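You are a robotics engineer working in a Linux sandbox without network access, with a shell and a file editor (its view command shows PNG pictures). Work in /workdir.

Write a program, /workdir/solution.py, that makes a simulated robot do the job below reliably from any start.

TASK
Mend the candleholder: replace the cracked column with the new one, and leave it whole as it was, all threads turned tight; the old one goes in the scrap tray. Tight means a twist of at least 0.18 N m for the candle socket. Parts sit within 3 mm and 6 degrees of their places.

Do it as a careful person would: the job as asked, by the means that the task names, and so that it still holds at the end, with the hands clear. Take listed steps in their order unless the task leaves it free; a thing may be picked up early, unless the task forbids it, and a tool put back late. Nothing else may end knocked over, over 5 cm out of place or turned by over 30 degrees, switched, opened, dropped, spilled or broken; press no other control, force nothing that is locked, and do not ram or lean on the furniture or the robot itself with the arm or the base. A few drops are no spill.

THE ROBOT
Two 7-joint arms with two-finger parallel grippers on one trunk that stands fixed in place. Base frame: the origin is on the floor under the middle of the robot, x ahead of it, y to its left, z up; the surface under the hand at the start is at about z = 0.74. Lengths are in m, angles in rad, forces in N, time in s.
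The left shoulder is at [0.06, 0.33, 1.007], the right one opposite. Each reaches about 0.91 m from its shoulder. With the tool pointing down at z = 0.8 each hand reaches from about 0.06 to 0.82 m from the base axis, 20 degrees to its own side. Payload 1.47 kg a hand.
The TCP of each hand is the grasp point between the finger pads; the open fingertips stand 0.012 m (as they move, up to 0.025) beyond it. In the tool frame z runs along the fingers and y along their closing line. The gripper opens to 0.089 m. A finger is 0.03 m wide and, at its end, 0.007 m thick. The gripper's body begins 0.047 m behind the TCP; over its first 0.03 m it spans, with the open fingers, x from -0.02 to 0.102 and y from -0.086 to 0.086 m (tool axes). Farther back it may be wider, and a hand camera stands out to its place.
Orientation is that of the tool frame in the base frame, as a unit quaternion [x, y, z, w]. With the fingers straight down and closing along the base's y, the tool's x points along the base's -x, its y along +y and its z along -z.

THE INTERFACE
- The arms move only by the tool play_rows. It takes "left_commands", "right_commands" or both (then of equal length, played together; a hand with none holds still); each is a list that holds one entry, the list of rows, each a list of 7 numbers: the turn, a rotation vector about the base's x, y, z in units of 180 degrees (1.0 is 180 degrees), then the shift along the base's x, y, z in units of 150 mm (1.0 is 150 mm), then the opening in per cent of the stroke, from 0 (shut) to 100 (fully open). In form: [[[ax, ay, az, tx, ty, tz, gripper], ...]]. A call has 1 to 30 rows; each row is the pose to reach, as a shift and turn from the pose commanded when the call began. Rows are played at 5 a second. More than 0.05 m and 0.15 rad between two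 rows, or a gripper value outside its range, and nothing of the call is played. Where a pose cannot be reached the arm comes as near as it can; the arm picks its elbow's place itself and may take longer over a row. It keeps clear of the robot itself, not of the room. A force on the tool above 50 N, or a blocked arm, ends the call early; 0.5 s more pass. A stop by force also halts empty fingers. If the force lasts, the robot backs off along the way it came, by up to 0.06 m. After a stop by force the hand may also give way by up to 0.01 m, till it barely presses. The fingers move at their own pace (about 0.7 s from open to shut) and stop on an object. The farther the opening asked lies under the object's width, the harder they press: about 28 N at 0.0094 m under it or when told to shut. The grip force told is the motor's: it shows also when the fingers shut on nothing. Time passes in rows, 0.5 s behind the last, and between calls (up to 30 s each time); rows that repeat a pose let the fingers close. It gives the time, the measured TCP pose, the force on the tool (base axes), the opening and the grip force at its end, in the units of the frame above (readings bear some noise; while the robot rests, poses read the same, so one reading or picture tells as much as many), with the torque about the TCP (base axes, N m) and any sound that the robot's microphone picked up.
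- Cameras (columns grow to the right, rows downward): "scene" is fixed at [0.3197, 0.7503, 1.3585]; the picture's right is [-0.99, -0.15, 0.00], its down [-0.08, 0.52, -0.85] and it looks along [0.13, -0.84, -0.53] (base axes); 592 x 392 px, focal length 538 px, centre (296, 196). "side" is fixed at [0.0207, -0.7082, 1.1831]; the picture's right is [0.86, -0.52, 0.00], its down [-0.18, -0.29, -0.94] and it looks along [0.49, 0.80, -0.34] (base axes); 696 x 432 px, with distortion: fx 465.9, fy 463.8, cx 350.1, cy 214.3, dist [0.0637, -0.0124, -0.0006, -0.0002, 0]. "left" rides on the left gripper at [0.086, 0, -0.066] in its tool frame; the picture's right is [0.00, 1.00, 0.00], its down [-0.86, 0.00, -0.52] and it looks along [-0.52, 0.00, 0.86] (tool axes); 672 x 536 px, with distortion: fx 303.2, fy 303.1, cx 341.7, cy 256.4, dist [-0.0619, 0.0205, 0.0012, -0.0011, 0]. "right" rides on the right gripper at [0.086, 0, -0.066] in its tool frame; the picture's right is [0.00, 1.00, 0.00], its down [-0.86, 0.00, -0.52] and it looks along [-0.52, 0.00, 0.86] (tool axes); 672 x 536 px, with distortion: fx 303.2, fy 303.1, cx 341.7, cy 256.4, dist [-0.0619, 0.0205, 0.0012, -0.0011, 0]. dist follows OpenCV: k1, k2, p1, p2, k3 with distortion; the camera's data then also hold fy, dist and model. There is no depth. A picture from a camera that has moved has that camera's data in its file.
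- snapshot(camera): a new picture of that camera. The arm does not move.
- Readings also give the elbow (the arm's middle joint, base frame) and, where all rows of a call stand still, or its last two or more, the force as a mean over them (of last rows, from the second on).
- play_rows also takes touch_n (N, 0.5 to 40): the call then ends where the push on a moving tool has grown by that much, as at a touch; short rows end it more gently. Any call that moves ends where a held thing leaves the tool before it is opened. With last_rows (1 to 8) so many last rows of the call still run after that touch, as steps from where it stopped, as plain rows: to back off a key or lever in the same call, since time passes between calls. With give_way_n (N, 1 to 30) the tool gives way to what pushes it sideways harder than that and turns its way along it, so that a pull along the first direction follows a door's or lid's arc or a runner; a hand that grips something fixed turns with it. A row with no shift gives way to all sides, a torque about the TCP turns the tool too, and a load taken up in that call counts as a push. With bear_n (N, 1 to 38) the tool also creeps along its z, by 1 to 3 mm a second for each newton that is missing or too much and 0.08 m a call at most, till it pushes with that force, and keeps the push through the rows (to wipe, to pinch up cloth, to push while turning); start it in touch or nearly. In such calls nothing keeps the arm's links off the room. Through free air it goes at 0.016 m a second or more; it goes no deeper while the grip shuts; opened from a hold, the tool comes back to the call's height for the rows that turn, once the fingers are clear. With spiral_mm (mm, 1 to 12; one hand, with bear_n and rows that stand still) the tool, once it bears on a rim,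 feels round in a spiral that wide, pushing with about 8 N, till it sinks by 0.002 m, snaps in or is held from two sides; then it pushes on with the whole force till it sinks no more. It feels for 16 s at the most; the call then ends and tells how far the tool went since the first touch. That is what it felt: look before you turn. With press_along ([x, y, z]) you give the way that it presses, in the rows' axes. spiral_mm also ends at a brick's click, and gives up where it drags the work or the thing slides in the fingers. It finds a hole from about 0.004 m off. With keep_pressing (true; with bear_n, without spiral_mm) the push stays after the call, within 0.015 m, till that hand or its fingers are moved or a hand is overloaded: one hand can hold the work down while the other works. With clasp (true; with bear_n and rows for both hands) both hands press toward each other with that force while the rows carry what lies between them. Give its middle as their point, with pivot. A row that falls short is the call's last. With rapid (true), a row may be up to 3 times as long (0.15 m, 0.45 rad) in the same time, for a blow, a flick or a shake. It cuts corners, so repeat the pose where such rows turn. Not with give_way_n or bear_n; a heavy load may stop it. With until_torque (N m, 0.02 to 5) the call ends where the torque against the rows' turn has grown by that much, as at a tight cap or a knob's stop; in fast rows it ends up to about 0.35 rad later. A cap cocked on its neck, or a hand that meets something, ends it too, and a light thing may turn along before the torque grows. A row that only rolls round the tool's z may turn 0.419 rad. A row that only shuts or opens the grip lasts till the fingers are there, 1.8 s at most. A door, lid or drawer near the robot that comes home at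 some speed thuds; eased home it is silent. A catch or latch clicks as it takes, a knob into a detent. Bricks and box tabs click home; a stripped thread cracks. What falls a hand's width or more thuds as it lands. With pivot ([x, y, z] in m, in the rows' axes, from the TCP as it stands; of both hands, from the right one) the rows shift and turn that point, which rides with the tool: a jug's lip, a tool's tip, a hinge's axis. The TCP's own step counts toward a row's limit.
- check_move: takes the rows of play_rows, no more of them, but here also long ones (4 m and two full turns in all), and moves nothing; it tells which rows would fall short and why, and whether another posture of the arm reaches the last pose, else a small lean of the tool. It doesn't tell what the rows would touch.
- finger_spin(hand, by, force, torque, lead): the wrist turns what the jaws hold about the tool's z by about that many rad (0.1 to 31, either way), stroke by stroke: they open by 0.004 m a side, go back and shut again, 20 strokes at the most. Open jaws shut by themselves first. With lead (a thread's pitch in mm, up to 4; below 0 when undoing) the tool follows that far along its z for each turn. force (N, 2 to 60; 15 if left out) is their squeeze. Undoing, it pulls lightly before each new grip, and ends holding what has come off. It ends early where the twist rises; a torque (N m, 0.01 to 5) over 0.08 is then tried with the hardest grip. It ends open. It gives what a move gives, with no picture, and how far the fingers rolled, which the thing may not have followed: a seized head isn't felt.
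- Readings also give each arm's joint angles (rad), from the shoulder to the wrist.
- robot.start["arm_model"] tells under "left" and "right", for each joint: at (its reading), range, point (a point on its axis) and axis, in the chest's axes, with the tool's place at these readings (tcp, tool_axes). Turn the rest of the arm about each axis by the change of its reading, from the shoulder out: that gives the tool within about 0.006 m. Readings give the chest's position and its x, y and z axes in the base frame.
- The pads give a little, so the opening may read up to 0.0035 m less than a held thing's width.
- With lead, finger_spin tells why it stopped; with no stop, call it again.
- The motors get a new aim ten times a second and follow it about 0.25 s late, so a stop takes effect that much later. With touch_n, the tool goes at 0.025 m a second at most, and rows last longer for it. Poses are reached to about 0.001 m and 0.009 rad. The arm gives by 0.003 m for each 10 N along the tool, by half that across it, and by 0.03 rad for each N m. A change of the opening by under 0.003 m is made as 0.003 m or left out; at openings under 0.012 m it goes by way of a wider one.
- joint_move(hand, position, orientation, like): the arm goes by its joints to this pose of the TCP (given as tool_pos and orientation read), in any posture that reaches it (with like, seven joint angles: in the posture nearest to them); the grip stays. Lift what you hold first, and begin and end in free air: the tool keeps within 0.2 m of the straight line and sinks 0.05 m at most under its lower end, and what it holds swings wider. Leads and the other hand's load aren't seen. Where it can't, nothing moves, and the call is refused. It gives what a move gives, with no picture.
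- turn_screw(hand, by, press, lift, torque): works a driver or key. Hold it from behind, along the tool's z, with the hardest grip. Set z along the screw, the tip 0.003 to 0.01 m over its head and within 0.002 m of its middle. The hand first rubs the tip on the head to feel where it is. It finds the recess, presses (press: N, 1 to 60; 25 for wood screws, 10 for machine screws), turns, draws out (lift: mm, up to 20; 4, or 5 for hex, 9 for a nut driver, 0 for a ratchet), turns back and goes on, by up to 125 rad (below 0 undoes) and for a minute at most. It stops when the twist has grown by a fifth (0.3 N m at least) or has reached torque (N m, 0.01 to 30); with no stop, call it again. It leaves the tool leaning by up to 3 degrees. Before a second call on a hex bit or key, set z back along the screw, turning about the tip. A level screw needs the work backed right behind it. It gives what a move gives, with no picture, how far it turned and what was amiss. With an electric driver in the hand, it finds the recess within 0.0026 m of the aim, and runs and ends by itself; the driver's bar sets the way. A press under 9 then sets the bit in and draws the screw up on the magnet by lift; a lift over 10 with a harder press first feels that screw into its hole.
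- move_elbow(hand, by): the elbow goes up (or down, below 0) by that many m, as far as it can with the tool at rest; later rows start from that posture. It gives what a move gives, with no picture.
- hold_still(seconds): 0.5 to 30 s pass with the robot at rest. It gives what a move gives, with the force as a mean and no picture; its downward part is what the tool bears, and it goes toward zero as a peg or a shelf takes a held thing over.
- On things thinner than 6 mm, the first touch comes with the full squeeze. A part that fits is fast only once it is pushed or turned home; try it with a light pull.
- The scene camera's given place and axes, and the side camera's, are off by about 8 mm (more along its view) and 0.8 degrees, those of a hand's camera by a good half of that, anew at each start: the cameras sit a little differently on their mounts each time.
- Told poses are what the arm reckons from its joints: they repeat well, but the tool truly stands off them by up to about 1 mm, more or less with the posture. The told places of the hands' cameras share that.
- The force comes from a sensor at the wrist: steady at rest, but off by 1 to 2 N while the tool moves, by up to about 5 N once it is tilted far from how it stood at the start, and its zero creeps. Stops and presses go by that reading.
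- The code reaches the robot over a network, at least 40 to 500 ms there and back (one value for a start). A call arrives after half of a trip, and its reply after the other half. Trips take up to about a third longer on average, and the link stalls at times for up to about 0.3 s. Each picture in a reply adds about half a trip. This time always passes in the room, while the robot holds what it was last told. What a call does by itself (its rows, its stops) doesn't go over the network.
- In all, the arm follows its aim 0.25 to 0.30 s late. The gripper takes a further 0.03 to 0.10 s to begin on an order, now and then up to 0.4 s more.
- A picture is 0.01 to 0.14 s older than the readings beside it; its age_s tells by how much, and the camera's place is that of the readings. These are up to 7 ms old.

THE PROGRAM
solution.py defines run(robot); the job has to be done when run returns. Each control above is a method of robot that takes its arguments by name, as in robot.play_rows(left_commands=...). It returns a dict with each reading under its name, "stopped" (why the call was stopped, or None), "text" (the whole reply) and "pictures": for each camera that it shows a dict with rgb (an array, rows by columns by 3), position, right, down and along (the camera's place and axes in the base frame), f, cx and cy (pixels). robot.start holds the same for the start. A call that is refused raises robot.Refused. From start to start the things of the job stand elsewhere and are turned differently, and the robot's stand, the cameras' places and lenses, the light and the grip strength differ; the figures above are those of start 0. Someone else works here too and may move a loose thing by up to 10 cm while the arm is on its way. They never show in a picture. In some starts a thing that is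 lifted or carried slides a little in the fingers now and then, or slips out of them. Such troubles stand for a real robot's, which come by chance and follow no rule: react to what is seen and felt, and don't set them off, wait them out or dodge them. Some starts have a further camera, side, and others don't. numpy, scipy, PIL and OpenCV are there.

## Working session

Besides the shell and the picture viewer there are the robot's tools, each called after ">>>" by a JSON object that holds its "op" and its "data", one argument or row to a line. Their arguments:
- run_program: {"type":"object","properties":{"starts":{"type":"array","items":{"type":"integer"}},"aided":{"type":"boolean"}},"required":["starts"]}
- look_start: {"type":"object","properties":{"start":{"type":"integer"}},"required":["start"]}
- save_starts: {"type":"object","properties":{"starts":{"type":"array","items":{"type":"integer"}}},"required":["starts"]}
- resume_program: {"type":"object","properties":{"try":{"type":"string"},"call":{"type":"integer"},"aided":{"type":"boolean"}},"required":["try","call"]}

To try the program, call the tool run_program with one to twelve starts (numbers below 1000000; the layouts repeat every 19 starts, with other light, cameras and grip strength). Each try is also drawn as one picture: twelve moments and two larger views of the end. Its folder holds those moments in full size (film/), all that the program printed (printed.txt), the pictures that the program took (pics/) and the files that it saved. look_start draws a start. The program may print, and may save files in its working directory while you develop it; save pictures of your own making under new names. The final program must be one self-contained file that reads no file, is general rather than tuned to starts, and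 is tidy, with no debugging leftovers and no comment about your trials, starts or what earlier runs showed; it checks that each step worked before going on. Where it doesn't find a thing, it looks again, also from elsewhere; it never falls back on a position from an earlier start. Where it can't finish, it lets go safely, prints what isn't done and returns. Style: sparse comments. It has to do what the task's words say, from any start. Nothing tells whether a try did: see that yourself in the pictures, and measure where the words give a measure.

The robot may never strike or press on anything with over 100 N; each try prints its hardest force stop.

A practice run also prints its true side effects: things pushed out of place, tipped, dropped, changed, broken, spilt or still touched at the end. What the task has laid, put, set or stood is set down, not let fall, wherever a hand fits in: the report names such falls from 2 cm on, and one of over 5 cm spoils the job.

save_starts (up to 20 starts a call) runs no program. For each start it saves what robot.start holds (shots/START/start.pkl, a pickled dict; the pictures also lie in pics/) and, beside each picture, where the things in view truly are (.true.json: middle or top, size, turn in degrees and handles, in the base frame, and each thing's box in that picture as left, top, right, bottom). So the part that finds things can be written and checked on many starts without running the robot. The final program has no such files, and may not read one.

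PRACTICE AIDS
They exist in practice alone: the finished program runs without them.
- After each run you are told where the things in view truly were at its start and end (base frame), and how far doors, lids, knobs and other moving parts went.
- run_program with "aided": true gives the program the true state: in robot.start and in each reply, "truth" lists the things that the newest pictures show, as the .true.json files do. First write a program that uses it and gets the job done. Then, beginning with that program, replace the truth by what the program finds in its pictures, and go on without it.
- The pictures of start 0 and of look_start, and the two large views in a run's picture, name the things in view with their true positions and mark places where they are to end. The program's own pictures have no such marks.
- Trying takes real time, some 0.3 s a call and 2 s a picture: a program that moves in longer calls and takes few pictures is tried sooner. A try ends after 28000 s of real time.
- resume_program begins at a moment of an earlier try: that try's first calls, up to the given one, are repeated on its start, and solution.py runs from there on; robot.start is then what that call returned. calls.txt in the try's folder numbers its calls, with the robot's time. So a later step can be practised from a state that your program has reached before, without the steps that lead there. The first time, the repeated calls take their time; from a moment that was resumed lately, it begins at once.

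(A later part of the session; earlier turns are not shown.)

```bash
cd /workdir && wc -l src/*.py && cat src/a_head.py src/b_things.py
```

```text
    72 src/a_head.py
   126 src/a_vis.py
   143 src/b_things.py
   246 src/c_view.py
   135 src/d_arm.py
   301 src/e_bench.py
   421 src/f_job.py
   448 src/old_e_job.py
   126 src/old_vis.py
    85 src/z_debug.py
  2103 total
"""Mends the candleholder: takes it apart, swaps the column and builds it up again."""
import contextlib
import copy
import itertools

import cv2
import numpy as np
from scipy import ndimage
from scipy.optimize import least_squares
from scipy.spatial.transform import Rotation as Rot

TABLE = 0.74
UP = np.array([0.0, 0.0, 1.0])
DOWN = Rot.from_quat([0, 1, 0, 0])
STROKE, REACH = 0.089, 0.68
TRAY_HALF, TRAY_FLOOR, TRAY_RIM = 0.0625, TABLE + 0.004, TABLE + 0.028
THREAD, LEAD, SWEEP = 0.005, 0.00125 / (2 * np.pi), 4.5
TIGHT = 0.22
LEAN, LEAN_BACK, SIDEWAYS = 0.55, -1.22, 1.4
PLAIN = 0.18
CELL = 0.004
GRID = np.stack(np.meshgrid(np.arange(0.08, 0.92, CELL), np.arange(-0.56, 0.8, CELL), indexing='ij'), -1)
STRAY = np.array([[x, y, 0] for x, y in np.mgrid[-6:7, -6:7].reshape(2, -1).T * 0.022 if np.hypot(x, y) < 0.135])
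BODY = [np.array([[-0.022, -0.086, -0.13], [0.112, 0.086, -0.045]]),
        np.array([[-0.055, -0.086, -0.32], [0.06, 0.086, -0.075]])]
SLIDING = np.diag([0.01, 0.01, 0, 0, 0, 0.15])[[0, 1, 5]]
ROCKING = np.diag([0.002, 0.002, 0.002, 0.05, 0.05, 0])[:5]


class Mishap(Exception):
    """A step went wrong and can be tried again."""


class Stuck(Exception):
    """The job can't be finished."""


def unit(v):
    return v / np.maximum(np.linalg.norm(v, axis=-1, keepdims=True), 1e-12)


def distance(a, b):
    return np.linalg.norm(np.asarray(a)[..., :2] - np.asarray(b)[..., :2], axis=-1)


def wrap(angle):
    return (angle + np.pi) % (2 * np.pi) - np.pi


def bearing(v):
    return np.arctan2(v[1], v[0])


def heading(angle):
    return np.stack([np.cos(angle), np.sin(angle), np.zeros_like(angle)], -1)


def facing(yaw, pitch=0.0):
    """The tool's orientation; with pitch above zero the fingers lean toward the heading."""
    return Rot.from_euler('ZY', [yaw, -pitch]) * DOWN


def fingertip(opening):
    """How far the fingers reach beyond the TCP."""
    return np.sqrt(0.055 ** 2 - (0.0355 - (STROKE - opening) / 2) ** 2) - 0.03


def level(xy, z):
    xy = np.asarray(xy)[..., :2]
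    return np.concatenate([xy, np.full(xy.shape[:-1] + (1,), z)], -1)


class Solid:
    """A turned thing: its profile as (radius, height) in mm, the range of its tint, and its pose."""

    def __init__(self, name, profile, tint=None, seat=0):
        self.name, self.tint, self.seat = name, tint, TABLE + seat / 1000
        self.profile = np.array(profile) / 1000
        self.radius, self.height = self.profile.max(0)
        self.backdrop = tint and max(PLAIN, 0.75 * tint[0])
        self.base, self.axis = None, UP

    @property
    def middle(self):
        return self.base + self.axis * self.height / 2

    @property
    def tilt(self):
        return np.arccos(np.clip(self.axis[2], -1, 1))

    @property
    def bottom(self):
        return self.base[2] - self.support(-self.axis[2])

    @property
    def top(self):
        return self.base[2] + self.support(self.axis[2])

    def support(self, cosine):
        return np.max(self.profile @ [np.sqrt(max(1 - cosine ** 2, 0)), cosine])

    def at(self, base, axis=UP):
        other = copy.copy(self)
        other.base, other.axis = np.array(base, float), unit(np.array(axis, float))
        return other

    def moved(self, shift, turn=(0, 0, 0)):
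        axis = Rot.from_rotvec(turn).apply(self.axis)
        return self.at(self.middle + shift - axis * self.height / 2, axis)

    def resting(self, xy, axis=UP, floor=TABLE):
        other = self.at(level(xy, floor) - axis * self.height / 2, axis)
        return other.moved(UP * (floor - other.bottom))

    def lying_tilt(self):
        return min(np.radians(np.arange(70, 111)), key=lambda t: self.support(-np.cos(t)) + np.cos(t) * self.height / 2)

    def hoops(self, grow=0.0, count=16):
        first = unit(np.cross(self.axis, [0.6, 0.7, 0.4]))
        circle = heading(np.linspace(0, 2 * np.pi, count, endpoint=False))[:, :2] @ [first, np.cross(self.axis, first)]
        radii, heights = self.profile.T
        heights = heights + grow * np.linspace(-1, 1, len(heights))
        return self.base + heights[:, None, None] * self.axis + (radii + grow)[:, None, None] * circle

    def contour(self, eye, step=0.002):
        """Points on the silhouette as seen from the eye, and its direction there."""
        height = (eye - self.base) @ self.axis
        out = eye - self.base - height * self.axis + 1e-7 * np.cross(self.axis, [0.6, 0.7, 0.4])
        frame = np.array([unit(out), np.cross(self.axis, unit(out)), self.axis])
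        far = np.linalg.norm(out)
        r, z = np.vstack([[0, self.profile[0, 1]], self.profile, [0, self.height]]).T
        cos = (r[:-1] * np.diff(z) + np.diff(r) * (height - z[:-1])) / (far * np.maximum(np.diff(z), 1e-9))
        path = np.column_stack([np.repeat(r, 2)[1:-1], np.repeat(z, 2)[1:-1], np.repeat(np.arccos(np.clip(cos, -1, 1)), 2)])
        d = np.diff(path, axis=0)
        length = np.sqrt(d[:, 0] ** 2 + d[:, 1] ** 2 + (path[1:, 0] * d[:, 2]) ** 2)
        length[::2] *= np.abs(cos) < 1
        run = np.r_[0, np.cumsum(length + 1e-12)]
        stations = np.arange(step / 2, run[-1], step)
        here, ahead = ([np.interp(s, run, column) for column in path.T] for s in (stations, stations + 1e-6))
        here, ahead = (np.column_stack([pr * np.cos(pa), pr * np.sin(pa), pz]) for pr, pz, pa in (here, ahead))
        span = np.linspace(-1, 1, 81) * max(0.08, self.height)
        sight = here[:, None] + unit([far, 0, height] - here)[:, None] * span[:, None]
        wall = np.interp(sight[..., 2], z[1:-1], r[1:-1], 0, 0)
        keep = ~np.any(np.hypot(sight[..., 0], sight[..., 1]) < wall - 0.00015, 1)
        points, tangent = here[keep], unit(ahead - here)[keep]
        return (np.vstack([points, points * [1, -1, 1]]) @ frame + self.base,
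                np.vstack([tangent, tangent * [-1, 1, -1]]) @ frame)


class Foot(Solid):
    """The marble foot, which is measured by its bright upper rim."""

    def contour(self, eye, step=0.002):
        radius, height = self.profile[1]
        angles = np.arange(0, 2 * np.pi, step / radius)
        return self.base + UP * height + radius * heading(angles), heading(angles + np.pi / 2)


class Part(Solid):
    """A part to handle. Heights over its bottom, in mm: hold for the TCP while it stands, waist for the pads while
    it lies, and mark for a small spot, with its radius, that tells its ends apart. Gap is the opening to take it;
    slack is how far it may have slid in the fingers and still be told from one that stops on a rim."""

    def __init__(self, name, profile, tint, seat, hold, waist, gap, slack, mark=None):
        super().__init__(name, profile, tint, seat)
        self.hold, self.waist, self.gap, self.slack = np.array([hold, waist, gap, slack]) / 1000
        self.mark = mark and np.array(mark) / 1000

    @property
    def upright(self):
        return self.tilt < 0.5

    def attitudes(self):
        tilt = self.lying_tilt()
        return [UP, -UP, *(np.sin(tilt) * heading(np.arange(0, 2 * np.pi, np.pi / 12)) + np.cos(tilt) * UP)]

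    def grip_place(self, yaw, pitch, other_end=False):
        """Where the TCP goes to take the part as it rests."""
        if self.upright:
            return self.base + UP * self.hold
        along = self.height - self.waist if other_end else self.waist
        waist = self.base + self.axis * (along if self.tilt < 2.5 else min(self.waist, 0.025))
        across = heading(yaw + np.pi / 2)
        waist = waist + (self.middle - waist) @ across * across
        depth = min(0.016, (waist[2] - self.bottom - 0.002 - 0.015 * abs(np.sin(pitch))) / np.cos(pitch))
        return waist - facing(yaw, pitch).apply([0, 0, fingertip(2 * self.radius) - depth])

    def landing_pitch(self):
        """For a load, the hand's pitch that sets it upright if the hand can lean so far, or else lays it flat."""
        upright, lying = np.arctan2(-self.axis[0], -self.axis[2]), self.lying_tilt()
        held_high = -self.base @ self.axis > self.waist - 0.04
        for pitch in wrap(upright + np.array([0] * int(held_high) + [lying, -lying])):
            if abs(self.axis[1]) < 0.5 and LEAN_BACK - 0.2 < pitch < LEAN + 0.05:
                return max(pitch, LEAN_BACK) if abs(pitch) > 0.1 else 0.0
        return 0.0


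def envelope(name, things):
    """One solid round things that stand on the same axis."""
    heights = np.arange(0, max(thing.seat + thing.height for thing in things) - TABLE + 1e-6, 0.002)
    radii = np.max([np.interp(heights + TABLE - thing.seat, *thing.profile.T[::-1], 0, 0) for thing in things], 0)
    profile = cv2.approxPolyDP((1000 * np.column_stack([radii, heights])).astype(np.float32), 0.8, False)
    return Solid(name, profile[:, 0].astype(float), (0.12, 4))


FOOT = [(56, 0), (56.3, 16), (52, 20)]
ROD = [(24, 0), (17, 8), (4, 8.5), (4, 93)]
COLUMN = [(16.2, 0), (21.1, 5.9), (25, 13.2), (27.4, 24.3), (26.4, 34.9), (21.5, 48.7), (15.8, 61.6), (17.4, 70)]
GALLERY = [(28.3, 0), (29.5, 4), (30.7, 17)]
SOCKET = [(11.5, 0), (13.1, 3), (8, 7.5), (8, 11), (12.4, 12.2), (14.8, 22), (14.7, 37), (15.1, 40)]
CANDLE = [(9.1, 0), (11.1, 4), (10.6, 56.8), (2, 60)]
CHIMNEY = [(25.2, 0), (25, 12), (27.8, 22), (30.8, 33), (31.8, 45), (30.7, 60), (26.3, 78), (23.4, 92), (22.2, 105),
           (23, 120)]
```

```bash
cd /workdir && cat src/c_view.py src/d_arm.py
```

```text
class View:
    """A hand camera's picture, with the camera's place corrected by the measured error of its mount."""

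    def __init__(self, picture, mount, hand):
        told = np.column_stack([picture[k] for k in ('right', 'down', 'along')])
        self.told = np.array(picture['position'], float), Rot.from_matrix(told).as_matrix()
        self.focal = np.array([picture['f'], picture.get('fy', picture['f'])], float)
        self.centre = np.array([picture['cx'], picture['cy']], float)
        self.dist = np.array(picture.get('dist', np.zeros(5)), float)
        self.hand = hand
        self.set_mount(mount)
        self.measure_colours(np.asarray(picture['rgb'], np.float32))

    def set_mount(self, mount):
        place, axes = self.told
        self.eye = place + axes @ mount[:3]
        self.axes = axes @ Rot.from_rotvec(mount[3:]).as_matrix()

    def measure_colours(self, rgb):
        """Tint and warmth are zero on the blue table, in light and shade, and in the tray; warmth is linear."""
        red, green, blue = cv2.split(cv2.GaussianBlur(rgb, (0, 0), 0.7))
        ratio = np.log((red + 4) / (blue + 4))
        lit = blue > min(45, np.median(blue))
        table = np.percentile(ratio[lit], 12)
        for _ in range(4):
            plain = lit & (np.abs(ratio - table) < 0.1)
            table = np.median(ratio[plain])
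        redness = (red + 4) * (blue + 4) / (green + 4) ** 2
        self.red = redness > 1.25 * np.median(redness[plain])
        backdrop = ndimage.binary_opening(self.red & (red > 25), np.ones((7, 7)))
        self.tint = np.where(backdrop, 0, ratio - table)
        self.warmth = np.where(backdrop, 0, (red + 4) * np.exp(-table) - blue - 4) / (np.median(blue[plain]) + 4)

    def project(self, points):
        c = (points - self.eye) @ self.axes
        n = c[..., :2] / np.maximum(c[..., 2:], 0.25 * np.hypot(c[..., :1], c[..., 1:2]) + 1e-6)
        x, y = n[..., 0], n[..., 1]
        k1, k2, p1, p2, k3 = self.dist
        r2 = np.minimum(x * x + y * y, 3.0)
        radial = 1 + r2 * (k1 + r2 * (k2 + r2 * k3))
        u = x * radial + 2 * p1 * x * y + p2 * (r2 + 2 * x * x)
        v = y * radial + p1 * (r2 + 2 * y * y) + 2 * p2 * x * y
        return np.stack([u, v], -1) * self.focal + self.centre

    def screen(self, things, grow=0.003):
        """Leaves the hand, the picture's border and these things out of what is measured."""
        self.open = np.zeros(self.tint.shape, np.uint8)
        self.open[4:-55, 4:-4] = 1
        hoops = [thing.hoops(grow) for thing in things]
        for corners in self.hand + [np.vstack(pair) for h in hoops for pair in zip(h, h[1:])]:
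            if np.any((corners - self.eye) @ self.axes[:, 2] > 0):
                cv2.fillConvexPoly(self.open, cv2.convexHull(self.project(corners).astype(np.int32)), 0)

    def shows(self, px):
        return lookup(self.open, px) > 0

    def covers(self, thing):
        return self.shows(self.outline(thing)[1]).mean() > 0.5

    def outline(self, thing, step=0.002):
        """The thing's contour: its points, their pixels and the outward normals there."""
        points, tangent = thing.contour(self.eye, step)
        px = self.project(points)
        return points, px, unit(self.project(points + 1e-4 * tangent) - px)[:, ::-1] * [-1, 1]

    def edges(self, thing, reach):
        """Contour points of the thing for which an edge is seen nearby, with that edge and its normal."""
        points, px, normal = self.outline(thing)
        t = np.arange(-reach - 2, reach + 2.01, 0.5)
        line = px[:, None] + normal[:, None] * t[:, None]
        values = sum(sample(self.warmth, line + normal[:, None, ::-1] * [-s, s]) for s in (-1.2, 0, 1.2)) / 3
        fall, t = values[:, :-4] - values[:, 4:], t[2:-2]
        best = 1 + np.argmax((fall * np.exp(-0.5 * (t / reach) ** 2))[:, 1:-1], 1)
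        a, b, c = (fall[np.arange(len(px)), best + k] for k in (-1, 0, 1))
        offset = t[best] + 0.5 * np.clip(0.5 * (a - c) / np.minimum(a - 2 * b + c, -1e-6), -1, 1)
        edge = px + normal * offset[:, None]
        good = self.shows(px) & self.shows(edge) & (b > min(0.4 * thing.tint[0], 0.07))
        if not isinstance(thing, Foot):
            good &= sample(self.tint, edge + 5 * normal) < min(thing.backdrop, 1.5 * thing.tint[0])
        return points[good], edge[good], normal[good]

    def agreement(self, thing, least=0.7, shifts=np.zeros(2)):
        """The share of the contour, shifted by so many pixels, with the thing's colour within and table without."""
        _, px, normal = self.outline(thing, 0.003)
        px = px + shifts[..., None, :]
        seen = self.shows(px)
        within, beyond = lookup(self.tint, px - 3 * normal), lookup(self.tint, px + 4 * normal)
        step = np.clip((within - beyond) / thing.tint[0], 0, 1) * (within < thing.tint[1]) * (beyond < thing.backdrop)
        return (step * seen).sum(-1) / np.maximum(seen.sum(-1), max(least * len(normal), 1))

    def marked(self, part):
        """How much the place of the part's mark stands out from its surroundings."""
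        spot = part.base + part.axis * part.mark[0]
        size = 2 * int(2 * part.mark[1] * self.focal[0] / np.linalg.norm(spot - self.eye)) + 3
        tint = np.clip(50 + 100 * self.tint, 0, 255).astype(np.uint8)
        contrast = cv2.blur(cv2.absdiff(tint, cv2.medianBlur(tint, size)), (size // 3, size // 3)) / 100
        px = self.project(spot) + np.mgrid[-2:3, -2:3].reshape(2, -1).T
        return np.max(lookup(contrast, px) * self.shows(px))


def lookup(image, px):
    at = np.clip(np.rint(px).astype(int), 0, np.array(image.shape[::-1]) - 1)
    return image[at[..., 1], at[..., 0]]


def sample(image, px):
    return ndimage.map_coordinates(image, [px[..., 1], px[..., 0]], order=1, mode='nearest')


def fit(views, thing, freedom=SLIDING, reaches=(6, 3, 2, 2)):
    """Moves the thing onto its edges; each row of freedom is a likely shift and turn."""
    start, amounts = thing, np.zeros(len(freedom))
    for reach in reaches:
        slopes, misses = [], []
        for view in views:
            points, edge, normal = view.edges(thing, reach)
            px = view.project(points)
            motion = freedom[:, None, :3] + np.cross(freedom[:, None, 3:], points - thing.middle)
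            slopes.append(((view.project(points + 1e-3 * motion) - px) * normal).sum(-1).T / 1e-3)
            misses.append(((edge - px) * normal).sum(-1))
        slope = np.vstack(slopes)
        if len(slope) < 8:
            break
        miss = np.concatenate(misses) + slope @ amounts
        for _ in range(4):
            weight = 0.5 / (1 + ((miss - slope @ amounts) / (0.3 * reach)) ** 2)
            amounts = np.linalg.solve(slope.T * weight @ slope + np.eye(len(freedom)), slope.T * weight @ miss)
        thing = start.moved(*np.split(amounts @ freedom, 2))
    return thing


def agreement(views, thing, least=0.7):
    return np.mean([view.agreement(thing, least) for view in views])


def search(views, thing, near, radius, axes=(UP,), floor=TABLE):
    """The best place on the floor for the thing within the radius, in any of these attitudes, and its agreement."""
    cells = GRID[::3, ::3].reshape(-1, 2)
    cells = cells[distance(cells, near) < radius]
    around = level(cells, TABLE)[:, None] + (max(thing.radius, thing.height / 2) + 0.02) * heading(np.arange(0, 6.2, 0.4))
    likely = np.zeros(len(cells), bool)
    for view in views:
        px = view.project(level(cells, TABLE + min(thing.radius, thing.height / 2)))
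        tint = lookup(view.tint, px)
        alone = np.mean(lookup(view.tint, view.project(around)) < thing.backdrop, 1) > 0.35
        likely |= view.shows(px) & (tint > thing.tint[0]) & (tint < thing.tint[1]) & alone
    steps = level(np.mgrid[-8:9, -8:9].reshape(2, -1).T * 0.0022, 0)
    found = []
    for seed, axis in itertools.product(np.unique(np.round(cells[likely] / 0.024), axis=0) * 0.024, axes):
        guess = thing.resting(seed, axis, floor)
        scores = sum(view.agreement(guess, 0.7, view.project(guess.middle + steps) - view.project(guess.middle))
                     for view in views)
        found.append((scores.max(), guess.moved(steps[scores.argmax()])))
    found = [fit(views, guess) for _, guess in sorted(found, key=lambda f: -f[0])[:5 + len(axes) // 3]]
    return max(((guess, agreement(views, guess)) for guess in found), key=lambda f: f[1], default=(None, 0.0))


def search_again(view, thing):
    """The thing where it was or a little way off, resting as before, or None."""
    for radius, enough in (0.04, 0.5), (0.15, 0.7):
        found, score = search([view], thing, thing.middle, radius, [thing.axis], thing.bottom)
        if score > enough:
            return found
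    return None


def right_way_round(views, part):
    """The part as found or end for end, whichever its outline and mark speak for."""
    axis = part.axis * [-1, -1, 1] if abs(part.axis[2]) < 0.5 else -part.axis
    twin = fit(views, part.resting(part.middle, axis, part.bottom))

    def merit(guess):
        mark = 0 if part.mark is None else max(view.marked(guess) for view in views)
        return agreement(views, guess) + mark

    return max(part, twin, key=merit)


def search_tray(view):
    """The tray's middle and turn, or None."""
    px = view.project(level(GRID, TRAY_RIM))
    seen = view.shows(px).astype(np.float32)
    red = seen * lookup(view.red, px)
    window = np.moveaxis(np.mgrid[-30:31, -30:31], 0, -1) * CELL

    def share(votes, band):
        band = band.astype(np.float32)
        return cv2.filter2D(votes, -1, band) / np.maximum(cv2.filter2D(seen, -1, band), 0.3 * band.sum())

    best = (0.75, None)
    for yaw in np.arange(0, np.pi / 2, 0.08):
        out = np.abs(window @ heading(np.array([yaw, yaw + np.pi / 2]))[:, :2].T).max(-1) - TRAY_HALF
        score = share(red, (out < 0) & (out > -0.02)) * share(seen - red, (out > 0) & (out < 0.02))
        if score.max() > best[0]:
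            best = score.max(), (GRID.reshape(-1, 2)[score.argmax()], yaw)
    return best[1]


class Camera:
    """Learns how a hand camera sits on its mount, from sets of views of one standing thing."""

    def __init__(self):
        self.mount = np.zeros(6)
        self.sets, self.places = [], []

    def calibrate(self, views, thing, screens):
        """The thing at its measured place, or None where the views don't agree on one."""
        views = [view for view in views[:-2] if view.shows(view.project(thing.middle))] + views[-2:]
        x = np.concatenate([self.mount] + self.places + [thing.base[:2]])
        for reach in (6, 3, 2) if self.sets else (20, 14, 8, 4, 2, 2):
            marks = []
            for view in views:
                view.set_mount(x[:6])
                view.screen([s.at(level(x[-2:], s.base[2])) for s in screens])
                points, edge, normal = view.edges(thing, reach)
                if len(points) > 25:
                    marks.append((view, points - level(thing.base, 0), edge, normal))
                elif view in views[-2:]:
                    return None
            x = least_squares(self.misses, x, args=(self.sets + [marks],), loss='soft_l1', f_scale=0.3, x_scale=1e-3).x
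            thing = thing.at(level(x[-2:], thing.base[2]), thing.axis)
        if max(np.median(np.abs(self.miss(x[:6], x[-2:], *mark))) for mark in marks[-2:]) > 0.8:
            return None
        self.mount, self.places = x[:6], list(x[6:].reshape(-1, 2))
        self.sets.append(marks)
        return thing

    @staticmethod
    def miss(mount, place, view, offsets, edge, normal):
        view.set_mount(mount)
        return ((view.project(offsets + level(place, 0)) - edge) * normal).sum(1)

    def misses(self, x, sets):
        found = [self.miss(x[:6], place, *mark) for place, marks in zip(x[6:].reshape(-1, 2), sets) for mark in marks]
        return np.concatenate(found + [x[:3] / 0.02, x[3:6] / 0.03])


def hand_boxes(opening):
    """The corners of boxes round the fingers and their links, in the tool frame."""
    half, tip = opening / 2, fingertip(opening)
    boxes = [(half - 0.001, half + 0.01, tip + 0.002, tip - 0.06), (half, half + 0.02, tip - 0.012, tip - 0.06),
             (half, half + 0.045, tip - 0.04, -0.06)]
    return [np.array([[x, side * y, z] for x in (-0.018, 0.018) for y in box[:2] for z in box[2:]])
            for side in (-1, 1) for box in boxes]


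class Arm:
    """One arm. A pose is x, y, z, yaw and pitch; the load is kept in the tool frame."""

    def __init__(self, robot, side):
        self.robot, self.side = robot, side
        self.sense = 1 if side == 'left' else -1
        self.shoulder = np.array([0.06, 0.33 * self.sense])
        self.camera = Camera()
        self.grip, self.lean = 100.0, 0.0
        self.load, self.first_width = None, 0.0
        self.read(robot.start)

    def read(self, reply):
        self.place = np.array(reply[self.side + '_tool_pos'])
        self.turn = Rot.from_quat(reply[self.side + '_orientation'])
        self.width = reply[self.side + '_gripper_width']
        self.force = reply[self.side + '_ft_force'][2]
        self.torque = reply[self.side + '_ft_torque'][2]
        joints = reply[self.side + '_joint angles']
        self.wrist, self.bent = joints[6], abs(joints[2]) > 1.6 or abs(joints[4]) > 0.7
        _, across, along = self.turn.as_matrix().T
        self.yaw = bearing(across) - np.pi / 2
        self.pitch = np.arctan2(along @ heading(self.yaw), -along[2])

    @property
    def pose(self):
        return np.array([*self.place, self.yaw, self.pitch])

    @property
    def held(self):
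        return self.load.at(self.place + self.turn.apply(self.load.base), self.turn.apply(self.load.axis))

    @property
    def drop(self):
        return self.place[2] - self.held.bottom

    @property
    def hang(self):
        """The drop to allow for, as the load may slide."""
        return max(self.drop, self.load.height + 0.005)

    def in_hand(self, part):
        back = self.turn.inv()
        return part.at(back.apply(part.base - self.place), back.apply(part.axis))

    def reaches(self, xy):
        return 0.15 < distance(xy, self.shoulder) < REACH

    def azimuth(self, xy):
        return bearing(xy[:2] - self.shoulder)

    def wrist_at(self, xy, yaw):
        return wrap(self.sense * (yaw - self.azimuth(xy)) - np.pi)

    def yaw_for(self, xy, wrist):
        return self.azimuth(xy) + self.sense * (wrist + np.pi)

    def yaws(self):
        """All ways to turn the hand, the most comfortable first."""
        return self.sense * np.pi / 2 + np.radians(sorted(range(-165, 181, 15), key=abs))

    def unwound(self, xy, yaw):
        """The yaw, give or take full turns, that the wrist reaches without passing its limit."""
        likely = self.yaw + wrap(self.azimuth(xy) - self.azimuth(self.place))
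        likely += self.sense * (self.wrist_at(xy, yaw) - self.wrist)
        return likely + wrap(yaw - likely)

    def play(self, rows, **options):
        """Plays rows of turn and shift, and tells whether they were stopped."""
        rows = [[*map(float, row[:3] / np.pi), *map(float, row[3:] / 0.15), self.grip] for row in np.array(rows)]
        reply = self.robot.play_rows(**{self.side + '_commands': [rows]}, **options)
        self.read(reply)
        if self.load and self.width < 0.012:
            self.load = None
            self.jaws(0.022)
            raise Mishap('it is not in the fingers')
        return reply['stopped'] is not None

    def follow(self, stations, pace=0.035, **options):
        yaw, self.lean = self.yaw, stations[-1][4]
        while len(stations):
            poses = [np.array([*self.place, yaw + wrap(self.yaw - yaw), self.pitch])]
            for station in stations:
                step = station - poses[-1]
                count = int(max(np.linalg.norm(step[:3]) / pace, np.linalg.norm(step[3:]) / 0.125)) + 1
                poses += list(np.linspace(poses[-1], station, count + 1)[1:])
            poses, stations = poses[1:24], poses[24:]
            rows = [np.r_[(facing(*pose[3:]) * self.turn.inv()).as_rotvec(), pose[:3] - self.place] for pose in poses]
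            if self.play(rows if stations else rows + rows[-1:], **options):
                return True
            yaw = poses[-1][3]
        return False

    def go(self, place, pace=0.035, **options):
        return self.follow([np.array([*place, self.yaw, self.lean])], pace, **options)

    def shift(self, step, pace=0.035, **options):
        count = min(int(np.linalg.norm(step) / pace) + 1, 30)
        return self.play(np.linspace(np.zeros(6), np.r_[0, 0, 0, step], count + 1)[1:], **options)

    def settle(self, place):
        for _ in range(3):
            if np.linalg.norm(self.place - place) < 0.0005:
                break
            self.go(place)

    def roll(self, angle, pace=0.4, **options):
        count = int(np.ceil(abs(angle) / pace - 1e-9)) or 1
        return self.play(np.linspace(np.zeros(6), [0, 0, angle, 0, 0, 0], count + 1)[1:], **options)

    def roll_to(self, wrist):
        self.roll(self.sense * (wrist - self.wrist))

    def unbend(self):
        """Brings the elbow back over the line from the shoulder to the hand, which has to be in free air."""
        like = [-self.sense * self.azimuth(self.place), 0, 0, 2, 0, 1, self.wrist_at(self.place, self.yaw)]
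        self.read(self.robot.joint_move(hand=self.side, position=self.place.tolist(), like=[*map(float, like)],
                                        orientation=facing(self.yaw).as_quat().tolist()))

    def jaws(self, opening):
        self.grip = 100 * float(np.clip(opening / STROKE, 0, 1))
        self.play(np.zeros((2, 6)))

    def release(self):
        self.load = None
        self.jaws(self.width + 0.018)
        self.shift(UP * 0.065)

    def look(self, screens=()):
        picture = self.robot.snapshot(camera=self.side)['pictures'][self.side]
        view = View(picture, self.camera.mount, [self.place + self.turn.apply(box) for box in hand_boxes(self.width)])
        view.screen(screens)
        return view
```

```bash
cd /workdir && cat src/e_bench.py
```

```text
class Bench:
    """What is known of the table and the things on it, and how a hand moves and looks among them."""

    def __init__(self, robot):
        self.left, self.right = Arm(robot, 'left'), Arm(robot, 'right')
        self.foot = Foot('marble foot', FOOT, (0.3, 0.8))
        self.rod = Solid('rod', ROD, seat=20)
        self.old = Part('cracked column', COLUMN, (0.45, 1.6), seat=28, hold=42, waist=28, gap=85, slack=20)
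        self.new = Part('new column', COLUMN, (0.2, 0.5), seat=28, hold=42, waist=28, gap=85, slack=20)
        self.gallery = Part('gallery', GALLERY, (0.6, 4), seat=98, hold=24, waist=8, gap=85, slack=8, mark=(2, 4.5))
        self.socket = Part('candle socket', SOCKET, (0.5, 4), seat=102, hold=44, waist=28, gap=50, slack=2.5)
        self.candle = Part('candle', CANDLE, (0.7, 1.7), seat=119, hold=52, waist=32, gap=50, slack=10, mark=(64, 1))
        self.chimney = Part('chimney', CHIMNEY, (0.06, 0.3), seat=102, hold=103, waist=100, gap=89, slack=7)
        self.stack = [self.old, self.gallery, self.socket, self.candle, self.chimney]
        self.loose, self.checked, self.felt_for, self.failed = {}, set(), set(), []
        self.screwed = True
        self.tray = None
        self.bare = np.zeros(GRID.shape[:2], bool)
        self.room, self.clutter = np.zeros(GRID.shape[:2]), np.zeros((0, 3))

    def holder(self):
        return envelope('candleholder', [self.foot, self.rod] + self.stack).at(self.foot.base)

    def on_foot(self):
        return [thing.at(level(self.foot.base, thing.seat)) for thing in [self.rod] + self.stack]

    def things(self, *but):
        loose = [thing for part, thing in self.loose.items() if part not in but]
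        return loose if self.foot in but else loose + [self.holder()]

    def in_tray(self, xy):
        return distance(xy, self.tray[0]) < TRAY_HALF

    def floor(self, xy):
        return TRAY_FLOOR if self.in_tray(xy) else TABLE

    def obstacles(self, *but):
        angles = np.arange(0, 2 * np.pi, 0.15)
        rim = heading(angles + self.tray[1]) * TRAY_HALF / np.abs(heading(angles)).max(1)[:, None]
        points = [thing.hoops().reshape(-1, 3) for thing in self.things(*but)]
        return np.vstack(points + [self.clutter, level(self.tray[0], TRAY_RIM) + rim])

    def chart(self, views):
        """Notes where the table is bare; the rest, but for the robot's own side, counts as rising steeply."""
        for view in views:
            px = view.project(level(GRID, TABLE))
            self.bare |= view.shows(px) & (np.abs(lookup(view.tint, px)) < 0.7 * PLAIN)
        for thing in self.things():
            self.bare |= distance(GRID, thing.middle) < thing.radius + 0.03
        self.bare |= distance(GRID, self.tray[0]) < 1.7 * TRAY_HALF
        unknown = ndimage.binary_opening(~self.bare, np.ones((5, 5)))
        unknown[[0, -1]] = unknown[:, [0, -1]] = True
        self.room = CELL * ndimage.distance_transform_edt(~unknown)
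        unknown &= GRID[..., 0] > 0.3
        tops = TABLE + np.minimum(0.01 + 2.5 * CELL * ndimage.distance_transform_edt(unknown), 0.27)
        self.clutter = np.dstack([GRID, tops])[::3, ::3][unknown[::3, ::3]]

    def free_spots(self, arms, room):
        """Places where these arms can set a part down and take it again, the roomy ones next to the holder first."""
        spots = GRID[::4, ::4].reshape(-1, 2)
        open_table = self.room[::4, ::4].ravel()
        gaps = [open_table + 0.025, distance(spots, self.tray[0]) - 0.065]
        for thing in self.things():
            gaps.append(distance(spots, thing.middle) - max(thing.radius, np.sin(thing.tilt) * thing.height / 2))
        cost = distance(spots, self.foot.base) + 10 * np.maximum(room - np.min(gaps, 0), 0)
        cost += 30 * np.maximum(0.08 - open_table, 0)
        for arm in arms:
            cost += 10 * (np.abs(distance(spots, arm.shoulder) - 0.44) > 0.19)
        return spots[np.argsort(cost)]

    @staticmethod
    def headroom(arm, pose, obstacles, margin, opening):
        """How high the TCP must be, in an otherwise like pose, for the hand and its load to clear the obstacles."""
        boxes = BODY + [np.vstack([box, box * [1, -1, 1]]) for box in hand_boxes(opening)[:3]]
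        if arm.load:
            boxes.append(np.vstack([*arm.load.hoops(), [0, 0, arm.load.height + 0.005]]))
        near = obstacles[distance(obstacles, pose) < 0.17 + 0.25 * abs(pose[4])]
        axes, height = facing(*pose[3:]).as_matrix(), 0.0
        for box in boxes:
            bounds = np.array([box.min(0) - margin, box.max(0) + margin])
            crossings = (bounds[:, None] - level(near - pose[:3], 0) @ axes) / (axes[2] + 1e-9)
            under, over = crossings.min(0).max(1), crossings.max(0).min(1)
            height = (near[:, 2] - under)[under < over].max(initial=height)
        return height

    def choose(self, arm, options, *but):
        """The first option, of poses and opening, that leaves the hand room, or else the least cramped one.
        Gives its first pose, its opening and the height that it lacks."""
        obstacles, best = self.obstacles(*but), (None, None, np.inf)
        options = [option for option in options if all(abs(arm.wrist_at(pose, pose[3])) < 2.6 for pose in option[0])]
        for margin, (poses, opening) in itertools.product((0.022, 0.01, 0.002), options):
            lack = max(self.headroom(arm, pose, obstacles, margin, opening) - pose[2] for pose in poses)
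            lack += sum(np.all(np.abs(wrap(poses[0] - pose)) < [0.02, 0.02, 1, 0.3, 0.2]) for pose in self.failed)
            if lack < best[2]:
                best = poses[0], opening, max(lack, 0)
            if lack < 0:
                break
        return best

    def choose_yaw(self, arm, place, *but, among=None):
        options = [([np.array([*place, yaw, 0])], arm.width) for yaw in (arm.yaws() if among is None else among)]
        return self.choose(arm, options, *but)[0][3]

    def travel(self, arm, place, yaw):
        """Takes the hand, upright, to the place or over it, no higher than the things on the way ask for.
        A part that has not just been seen may be anywhere near its place."""
        goal = np.array([*place, arm.unwound(place, yaw), 0])
        length = distance(place, arm.place)
        path = np.linspace(arm.pose, goal, int(max(length / 0.02, *np.abs(goal - arm.pose)[3:] / 0.12)) + 2)
        unchecked = [thing for part, thing in self.loose.items() if part not in self.checked]
        obstacles = np.vstack([self.obstacles()] + [level(thing.middle, thing.top) + STRAY for thing in unchecked])
        needs = np.array([self.headroom(arm, pose, obstacles, 0.02, arm.width) for pose in path])
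        run = np.linspace(0, length, len(path))
        path[:, 2] = np.maximum(path[:, 2], (needs - 1.5 * np.abs(run - run[:, None])).max(1))
        path[1:-1, 2] = ndimage.maximum_filter1d(path[:, 2], 3)[1:-1]
        goal[2] = max(goal[2], self.headroom(arm, goal, obstacles, 0.002, arm.width))
        if arm.follow([*path, goal]) or distance(arm.place, place) > 0.025:
            raise Mishap('the hand did not get there')

    def tip(self, arm, pitch):
        """Pitches the hand, at a height where it and its load can swing."""
        if pitch != arm.lean:
            poses, obstacles = np.linspace(arm.pose, [*arm.pose[:4], pitch], 6), self.obstacles()
            needs = [self.headroom(arm, pose, obstacles, 0.008, arm.width) for pose in poses]
            poses[:, 2] = max(*needs, arm.place[2], TABLE + 0.03 + (arm.hang if arm.load else 0))
            arm.follow([poses[0], poses[-1]])

    @staticmethod
    def overfly(arm, place, yaw):
        """Goes high over everything to the place."""
        height = 1.03 + (arm.hang if arm.load else 0.02)
        arm.follow([np.array([*level(arm.place, max(arm.place[2], height)), arm.yaw, 0]),
                    np.array([*level(place, max(place[2], height)), arm.unwound(place, yaw), 0])])

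    def rest(self, arm):
        self.overfly(arm, np.array([0.25, 0.42 * arm.sense, 1.12]), arm.sense * np.pi / 2)

    def look_outs(self, arm):
        """Views of the whole table, one after the other."""
        for x, y, yaw in [(0.5, 0.2, np.pi), (0.42, -0.05, np.pi), (0.42, 0, 4.5), (0.42, 0.1, 0.4), (0.42, 0.4, 1.9)]:
            self.overfly(arm, np.array([x, y * arm.sense, 1.12]), yaw * arm.sense)
            yield arm.look([arm.held] if arm.load else [])

    def circle(self, arm, thing, count):
        """Views of the thing from above it, with the wrist turned by even steps."""
        obstacles = self.obstacles()
        height = max(self.headroom(arm, np.array([*thing.middle, yaw, 0]), obstacles, 0.018, arm.width) for yaw in arm.yaws())
        wrists = np.linspace(2.1, -2.1, 3) if count == 3 else np.pi + np.clip(
            arm.wrist_at(thing.middle, arm.sense * np.pi / 2), -2.4, -0.7) - np.array([0, np.pi])
        self.travel(arm, level(thing.middle, max(height, thing.top + 0.045)), arm.yaw_for(thing.middle, wrists[0]))
        views = [arm.look()]
        for wrist in wrists[1:]:
            arm.roll_to(wrist)
            views.append(arm.look())
        return views

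    def watch(self, view, *but):
        """Notes which loose parts the view shows, and follows those that have been moved."""
        for part, thing in self.loose.items():
            if part not in but:
                view.screen(self.things(part))
                found = thing if view.agreement(fit([view], thing), 0.3) > 0.45 else search_again(view, thing)
                if found:
                    self.loose[part] = found
                    self.checked.add(part)
                elif view.covers(thing):
                    self.checked.discard(part)

    def survey(self):
        """Finds the holder, the new column and the tray, and measures the left camera on the holder's foot."""
        self.rest(self.right)
        holder = envelope('candleholder', [self.foot, self.rod] + self.stack)
        for _ in range(3):
            best, views = {holder: (None, 0.6), self.new: (None, 0.75)}, []
            for view in self.look_outs(self.left):
                views.append(view)
                self.tray = search_tray(view) or self.tray
                for thing in best:
                    best[thing] = max(best[thing], search([view], thing, (0.45, 0.1), 0.6), key=lambda found: found[1])
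                if len(views) > 1 and self.tray and all(found for found, _ in best.values()):
                    break
            else:
                continue
            self.foot.base, self.loose[self.new] = best[holder][0].base, best[self.new][0]
            self.chart(views)
            if self.measure_foot(views + self.circle(self.left, self.holder(), 3)):
                return
        raise Stuck('the candleholder, the new column and the tray were not all made out')

    def measure_foot(self, views):
        foot = self.left.camera.calibrate(views, self.foot, self.on_foot())
        if foot:
            self.foot.base = foot.base
            self.chart(views)
        return foot is not None

    def sight_holder(self):
        """Hovers over the holder and measures its foot; gives its top part as it sits there, if that is seen."""
        for _ in range(3):
            views = self.circle(self.left, self.holder(), 2)
            if self.measure_foot(views):
                for view in views:
                    self.watch(view)
                return self.seated(views)
            self.find_holder(views)
        raise Mishap('the candleholder could not be measured')

    def seated(self, views):
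        """The top part of the stack as the views show it, straight or cocked, or None."""
        part = self.stack.pop()
        for view in views:
            view.screen(self.things())
        self.stack.append(part)
        cocked = [UP + lean * heading(angle) for lean in (0.2, 0.45) for angle in np.arange(0, 6.2, np.pi / 4)]

        def merit(guess):
            return agreement(views, guess, 0.2)

        for axes, freedom, enough in ([UP], 0.1 * SLIDING, 0.55), ([UP] + cocked, ROCKING, 0.47):
            guesses = [part.at(level(self.foot.base, part.seat + rise), axis) for rise in (0, THREAD) for axis in axes]
            best = max((fit(views, guess, freedom) for guess in sorted(guesses, key=merit)[-4:]), key=merit)
            if merit(best) > enough:
                return best
        return None

    def check_foot(self, view):
        """Measures the foot anew in one view, and tells whether it is still about there."""
        view.screen(self.on_foot() + ([self.left.held] if self.left.load else []))
        foot = fit([view], self.foot)
        points, edge, normal = view.edges(foot, 2)
        sharp = np.abs(((edge - view.project(points)) * normal).sum(1)) < 0.8
        if sharp.sum() < max(30, 0.6 * view.shows(view.outline(foot)[1]).sum()):
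            return False
        self.foot.base = foot.base
        return True

    def find_holder(self, views):
        for view in itertools.chain(views, self.look_outs(self.left)):
            view.screen([self.left.held] if self.left.load else [])
            found, score = search([view], self.holder(), self.foot.base, 0.18)
            if score > 0.6:
                self.foot.base = found.base
                return
        raise Stuck('the candleholder is not to be seen')

    def find_tray(self, arm, view):
        view.screen([arm.held] + self.things())
        for view in itertools.chain([view], self.look_outs(arm)):
            tray = search_tray(view)
            if tray:
                self.tray = tray
                return
        raise Stuck('the tray is not to be seen')

    def find(self, arm, part, near):
        """Looks for a part that is not where it was: back on the holder, or anywhere on the table."""
        def nearby():
            for yaw in 0.5 * np.pi, 1.5 * np.pi, np.pi:
                self.overfly(arm, level(near + unit(arm.shoulder - near) * max(distance(near, arm.shoulder) - 0.55, 0), 0), yaw)
                yield arm.look()

        arm.go(level(arm.place, max(arm.place[2], 1.0)))
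        arm.jaws(STROKE)
        over_holder = arm is self.left and distance(near, self.foot.base) < 0.04
        if over_holder:
            self.stack.append(part)
            if self.sight_holder():
                return
            self.stack.pop()
        views, again = itertools.tee(itertools.chain(nearby(), self.look_outs(arm)))
        # first only against the bare table, then also on its edge or before something pale
        strict = copy.copy(part)
        strict.backdrop = PLAIN
        for sought, enough, batch in (strict, 0.7, views), (part, 0.5, again):
            for view in batch:
                self.watch(view)
                view.screen(self.things())
                thing, score = search([view], sought, near, 0.7, part.attitudes())
                if score > enough and any(a.reaches(thing.middle) for a in (self.left, self.right)):
                    if self.identify(arm, part, thing):
                        return
        if not over_holder or part in self.felt_for:
            raise Stuck(f'the {part.name} is not to be seen within reach')
        self.felt_for.add(part)
        self.stack.append(part)

    def identify(self, arm, part, thing):
        """Makes out from close by how the part rests; one beyond reach is left to the other arm."""
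        self.loose[part] = thing
        if not arm.reaches(thing.middle):
            return True
        views = self.circle(arm, thing, 3)
        for view in views:
            view.screen(self.things(part))
        thing, score = search(views, part, thing.middle, 0.05, part.attitudes(), self.floor(thing.middle))
        del self.loose[part]
        if score > 0.6:
            self.loose[part] = right_way_round(views, thing)
        return part in self.loose
```

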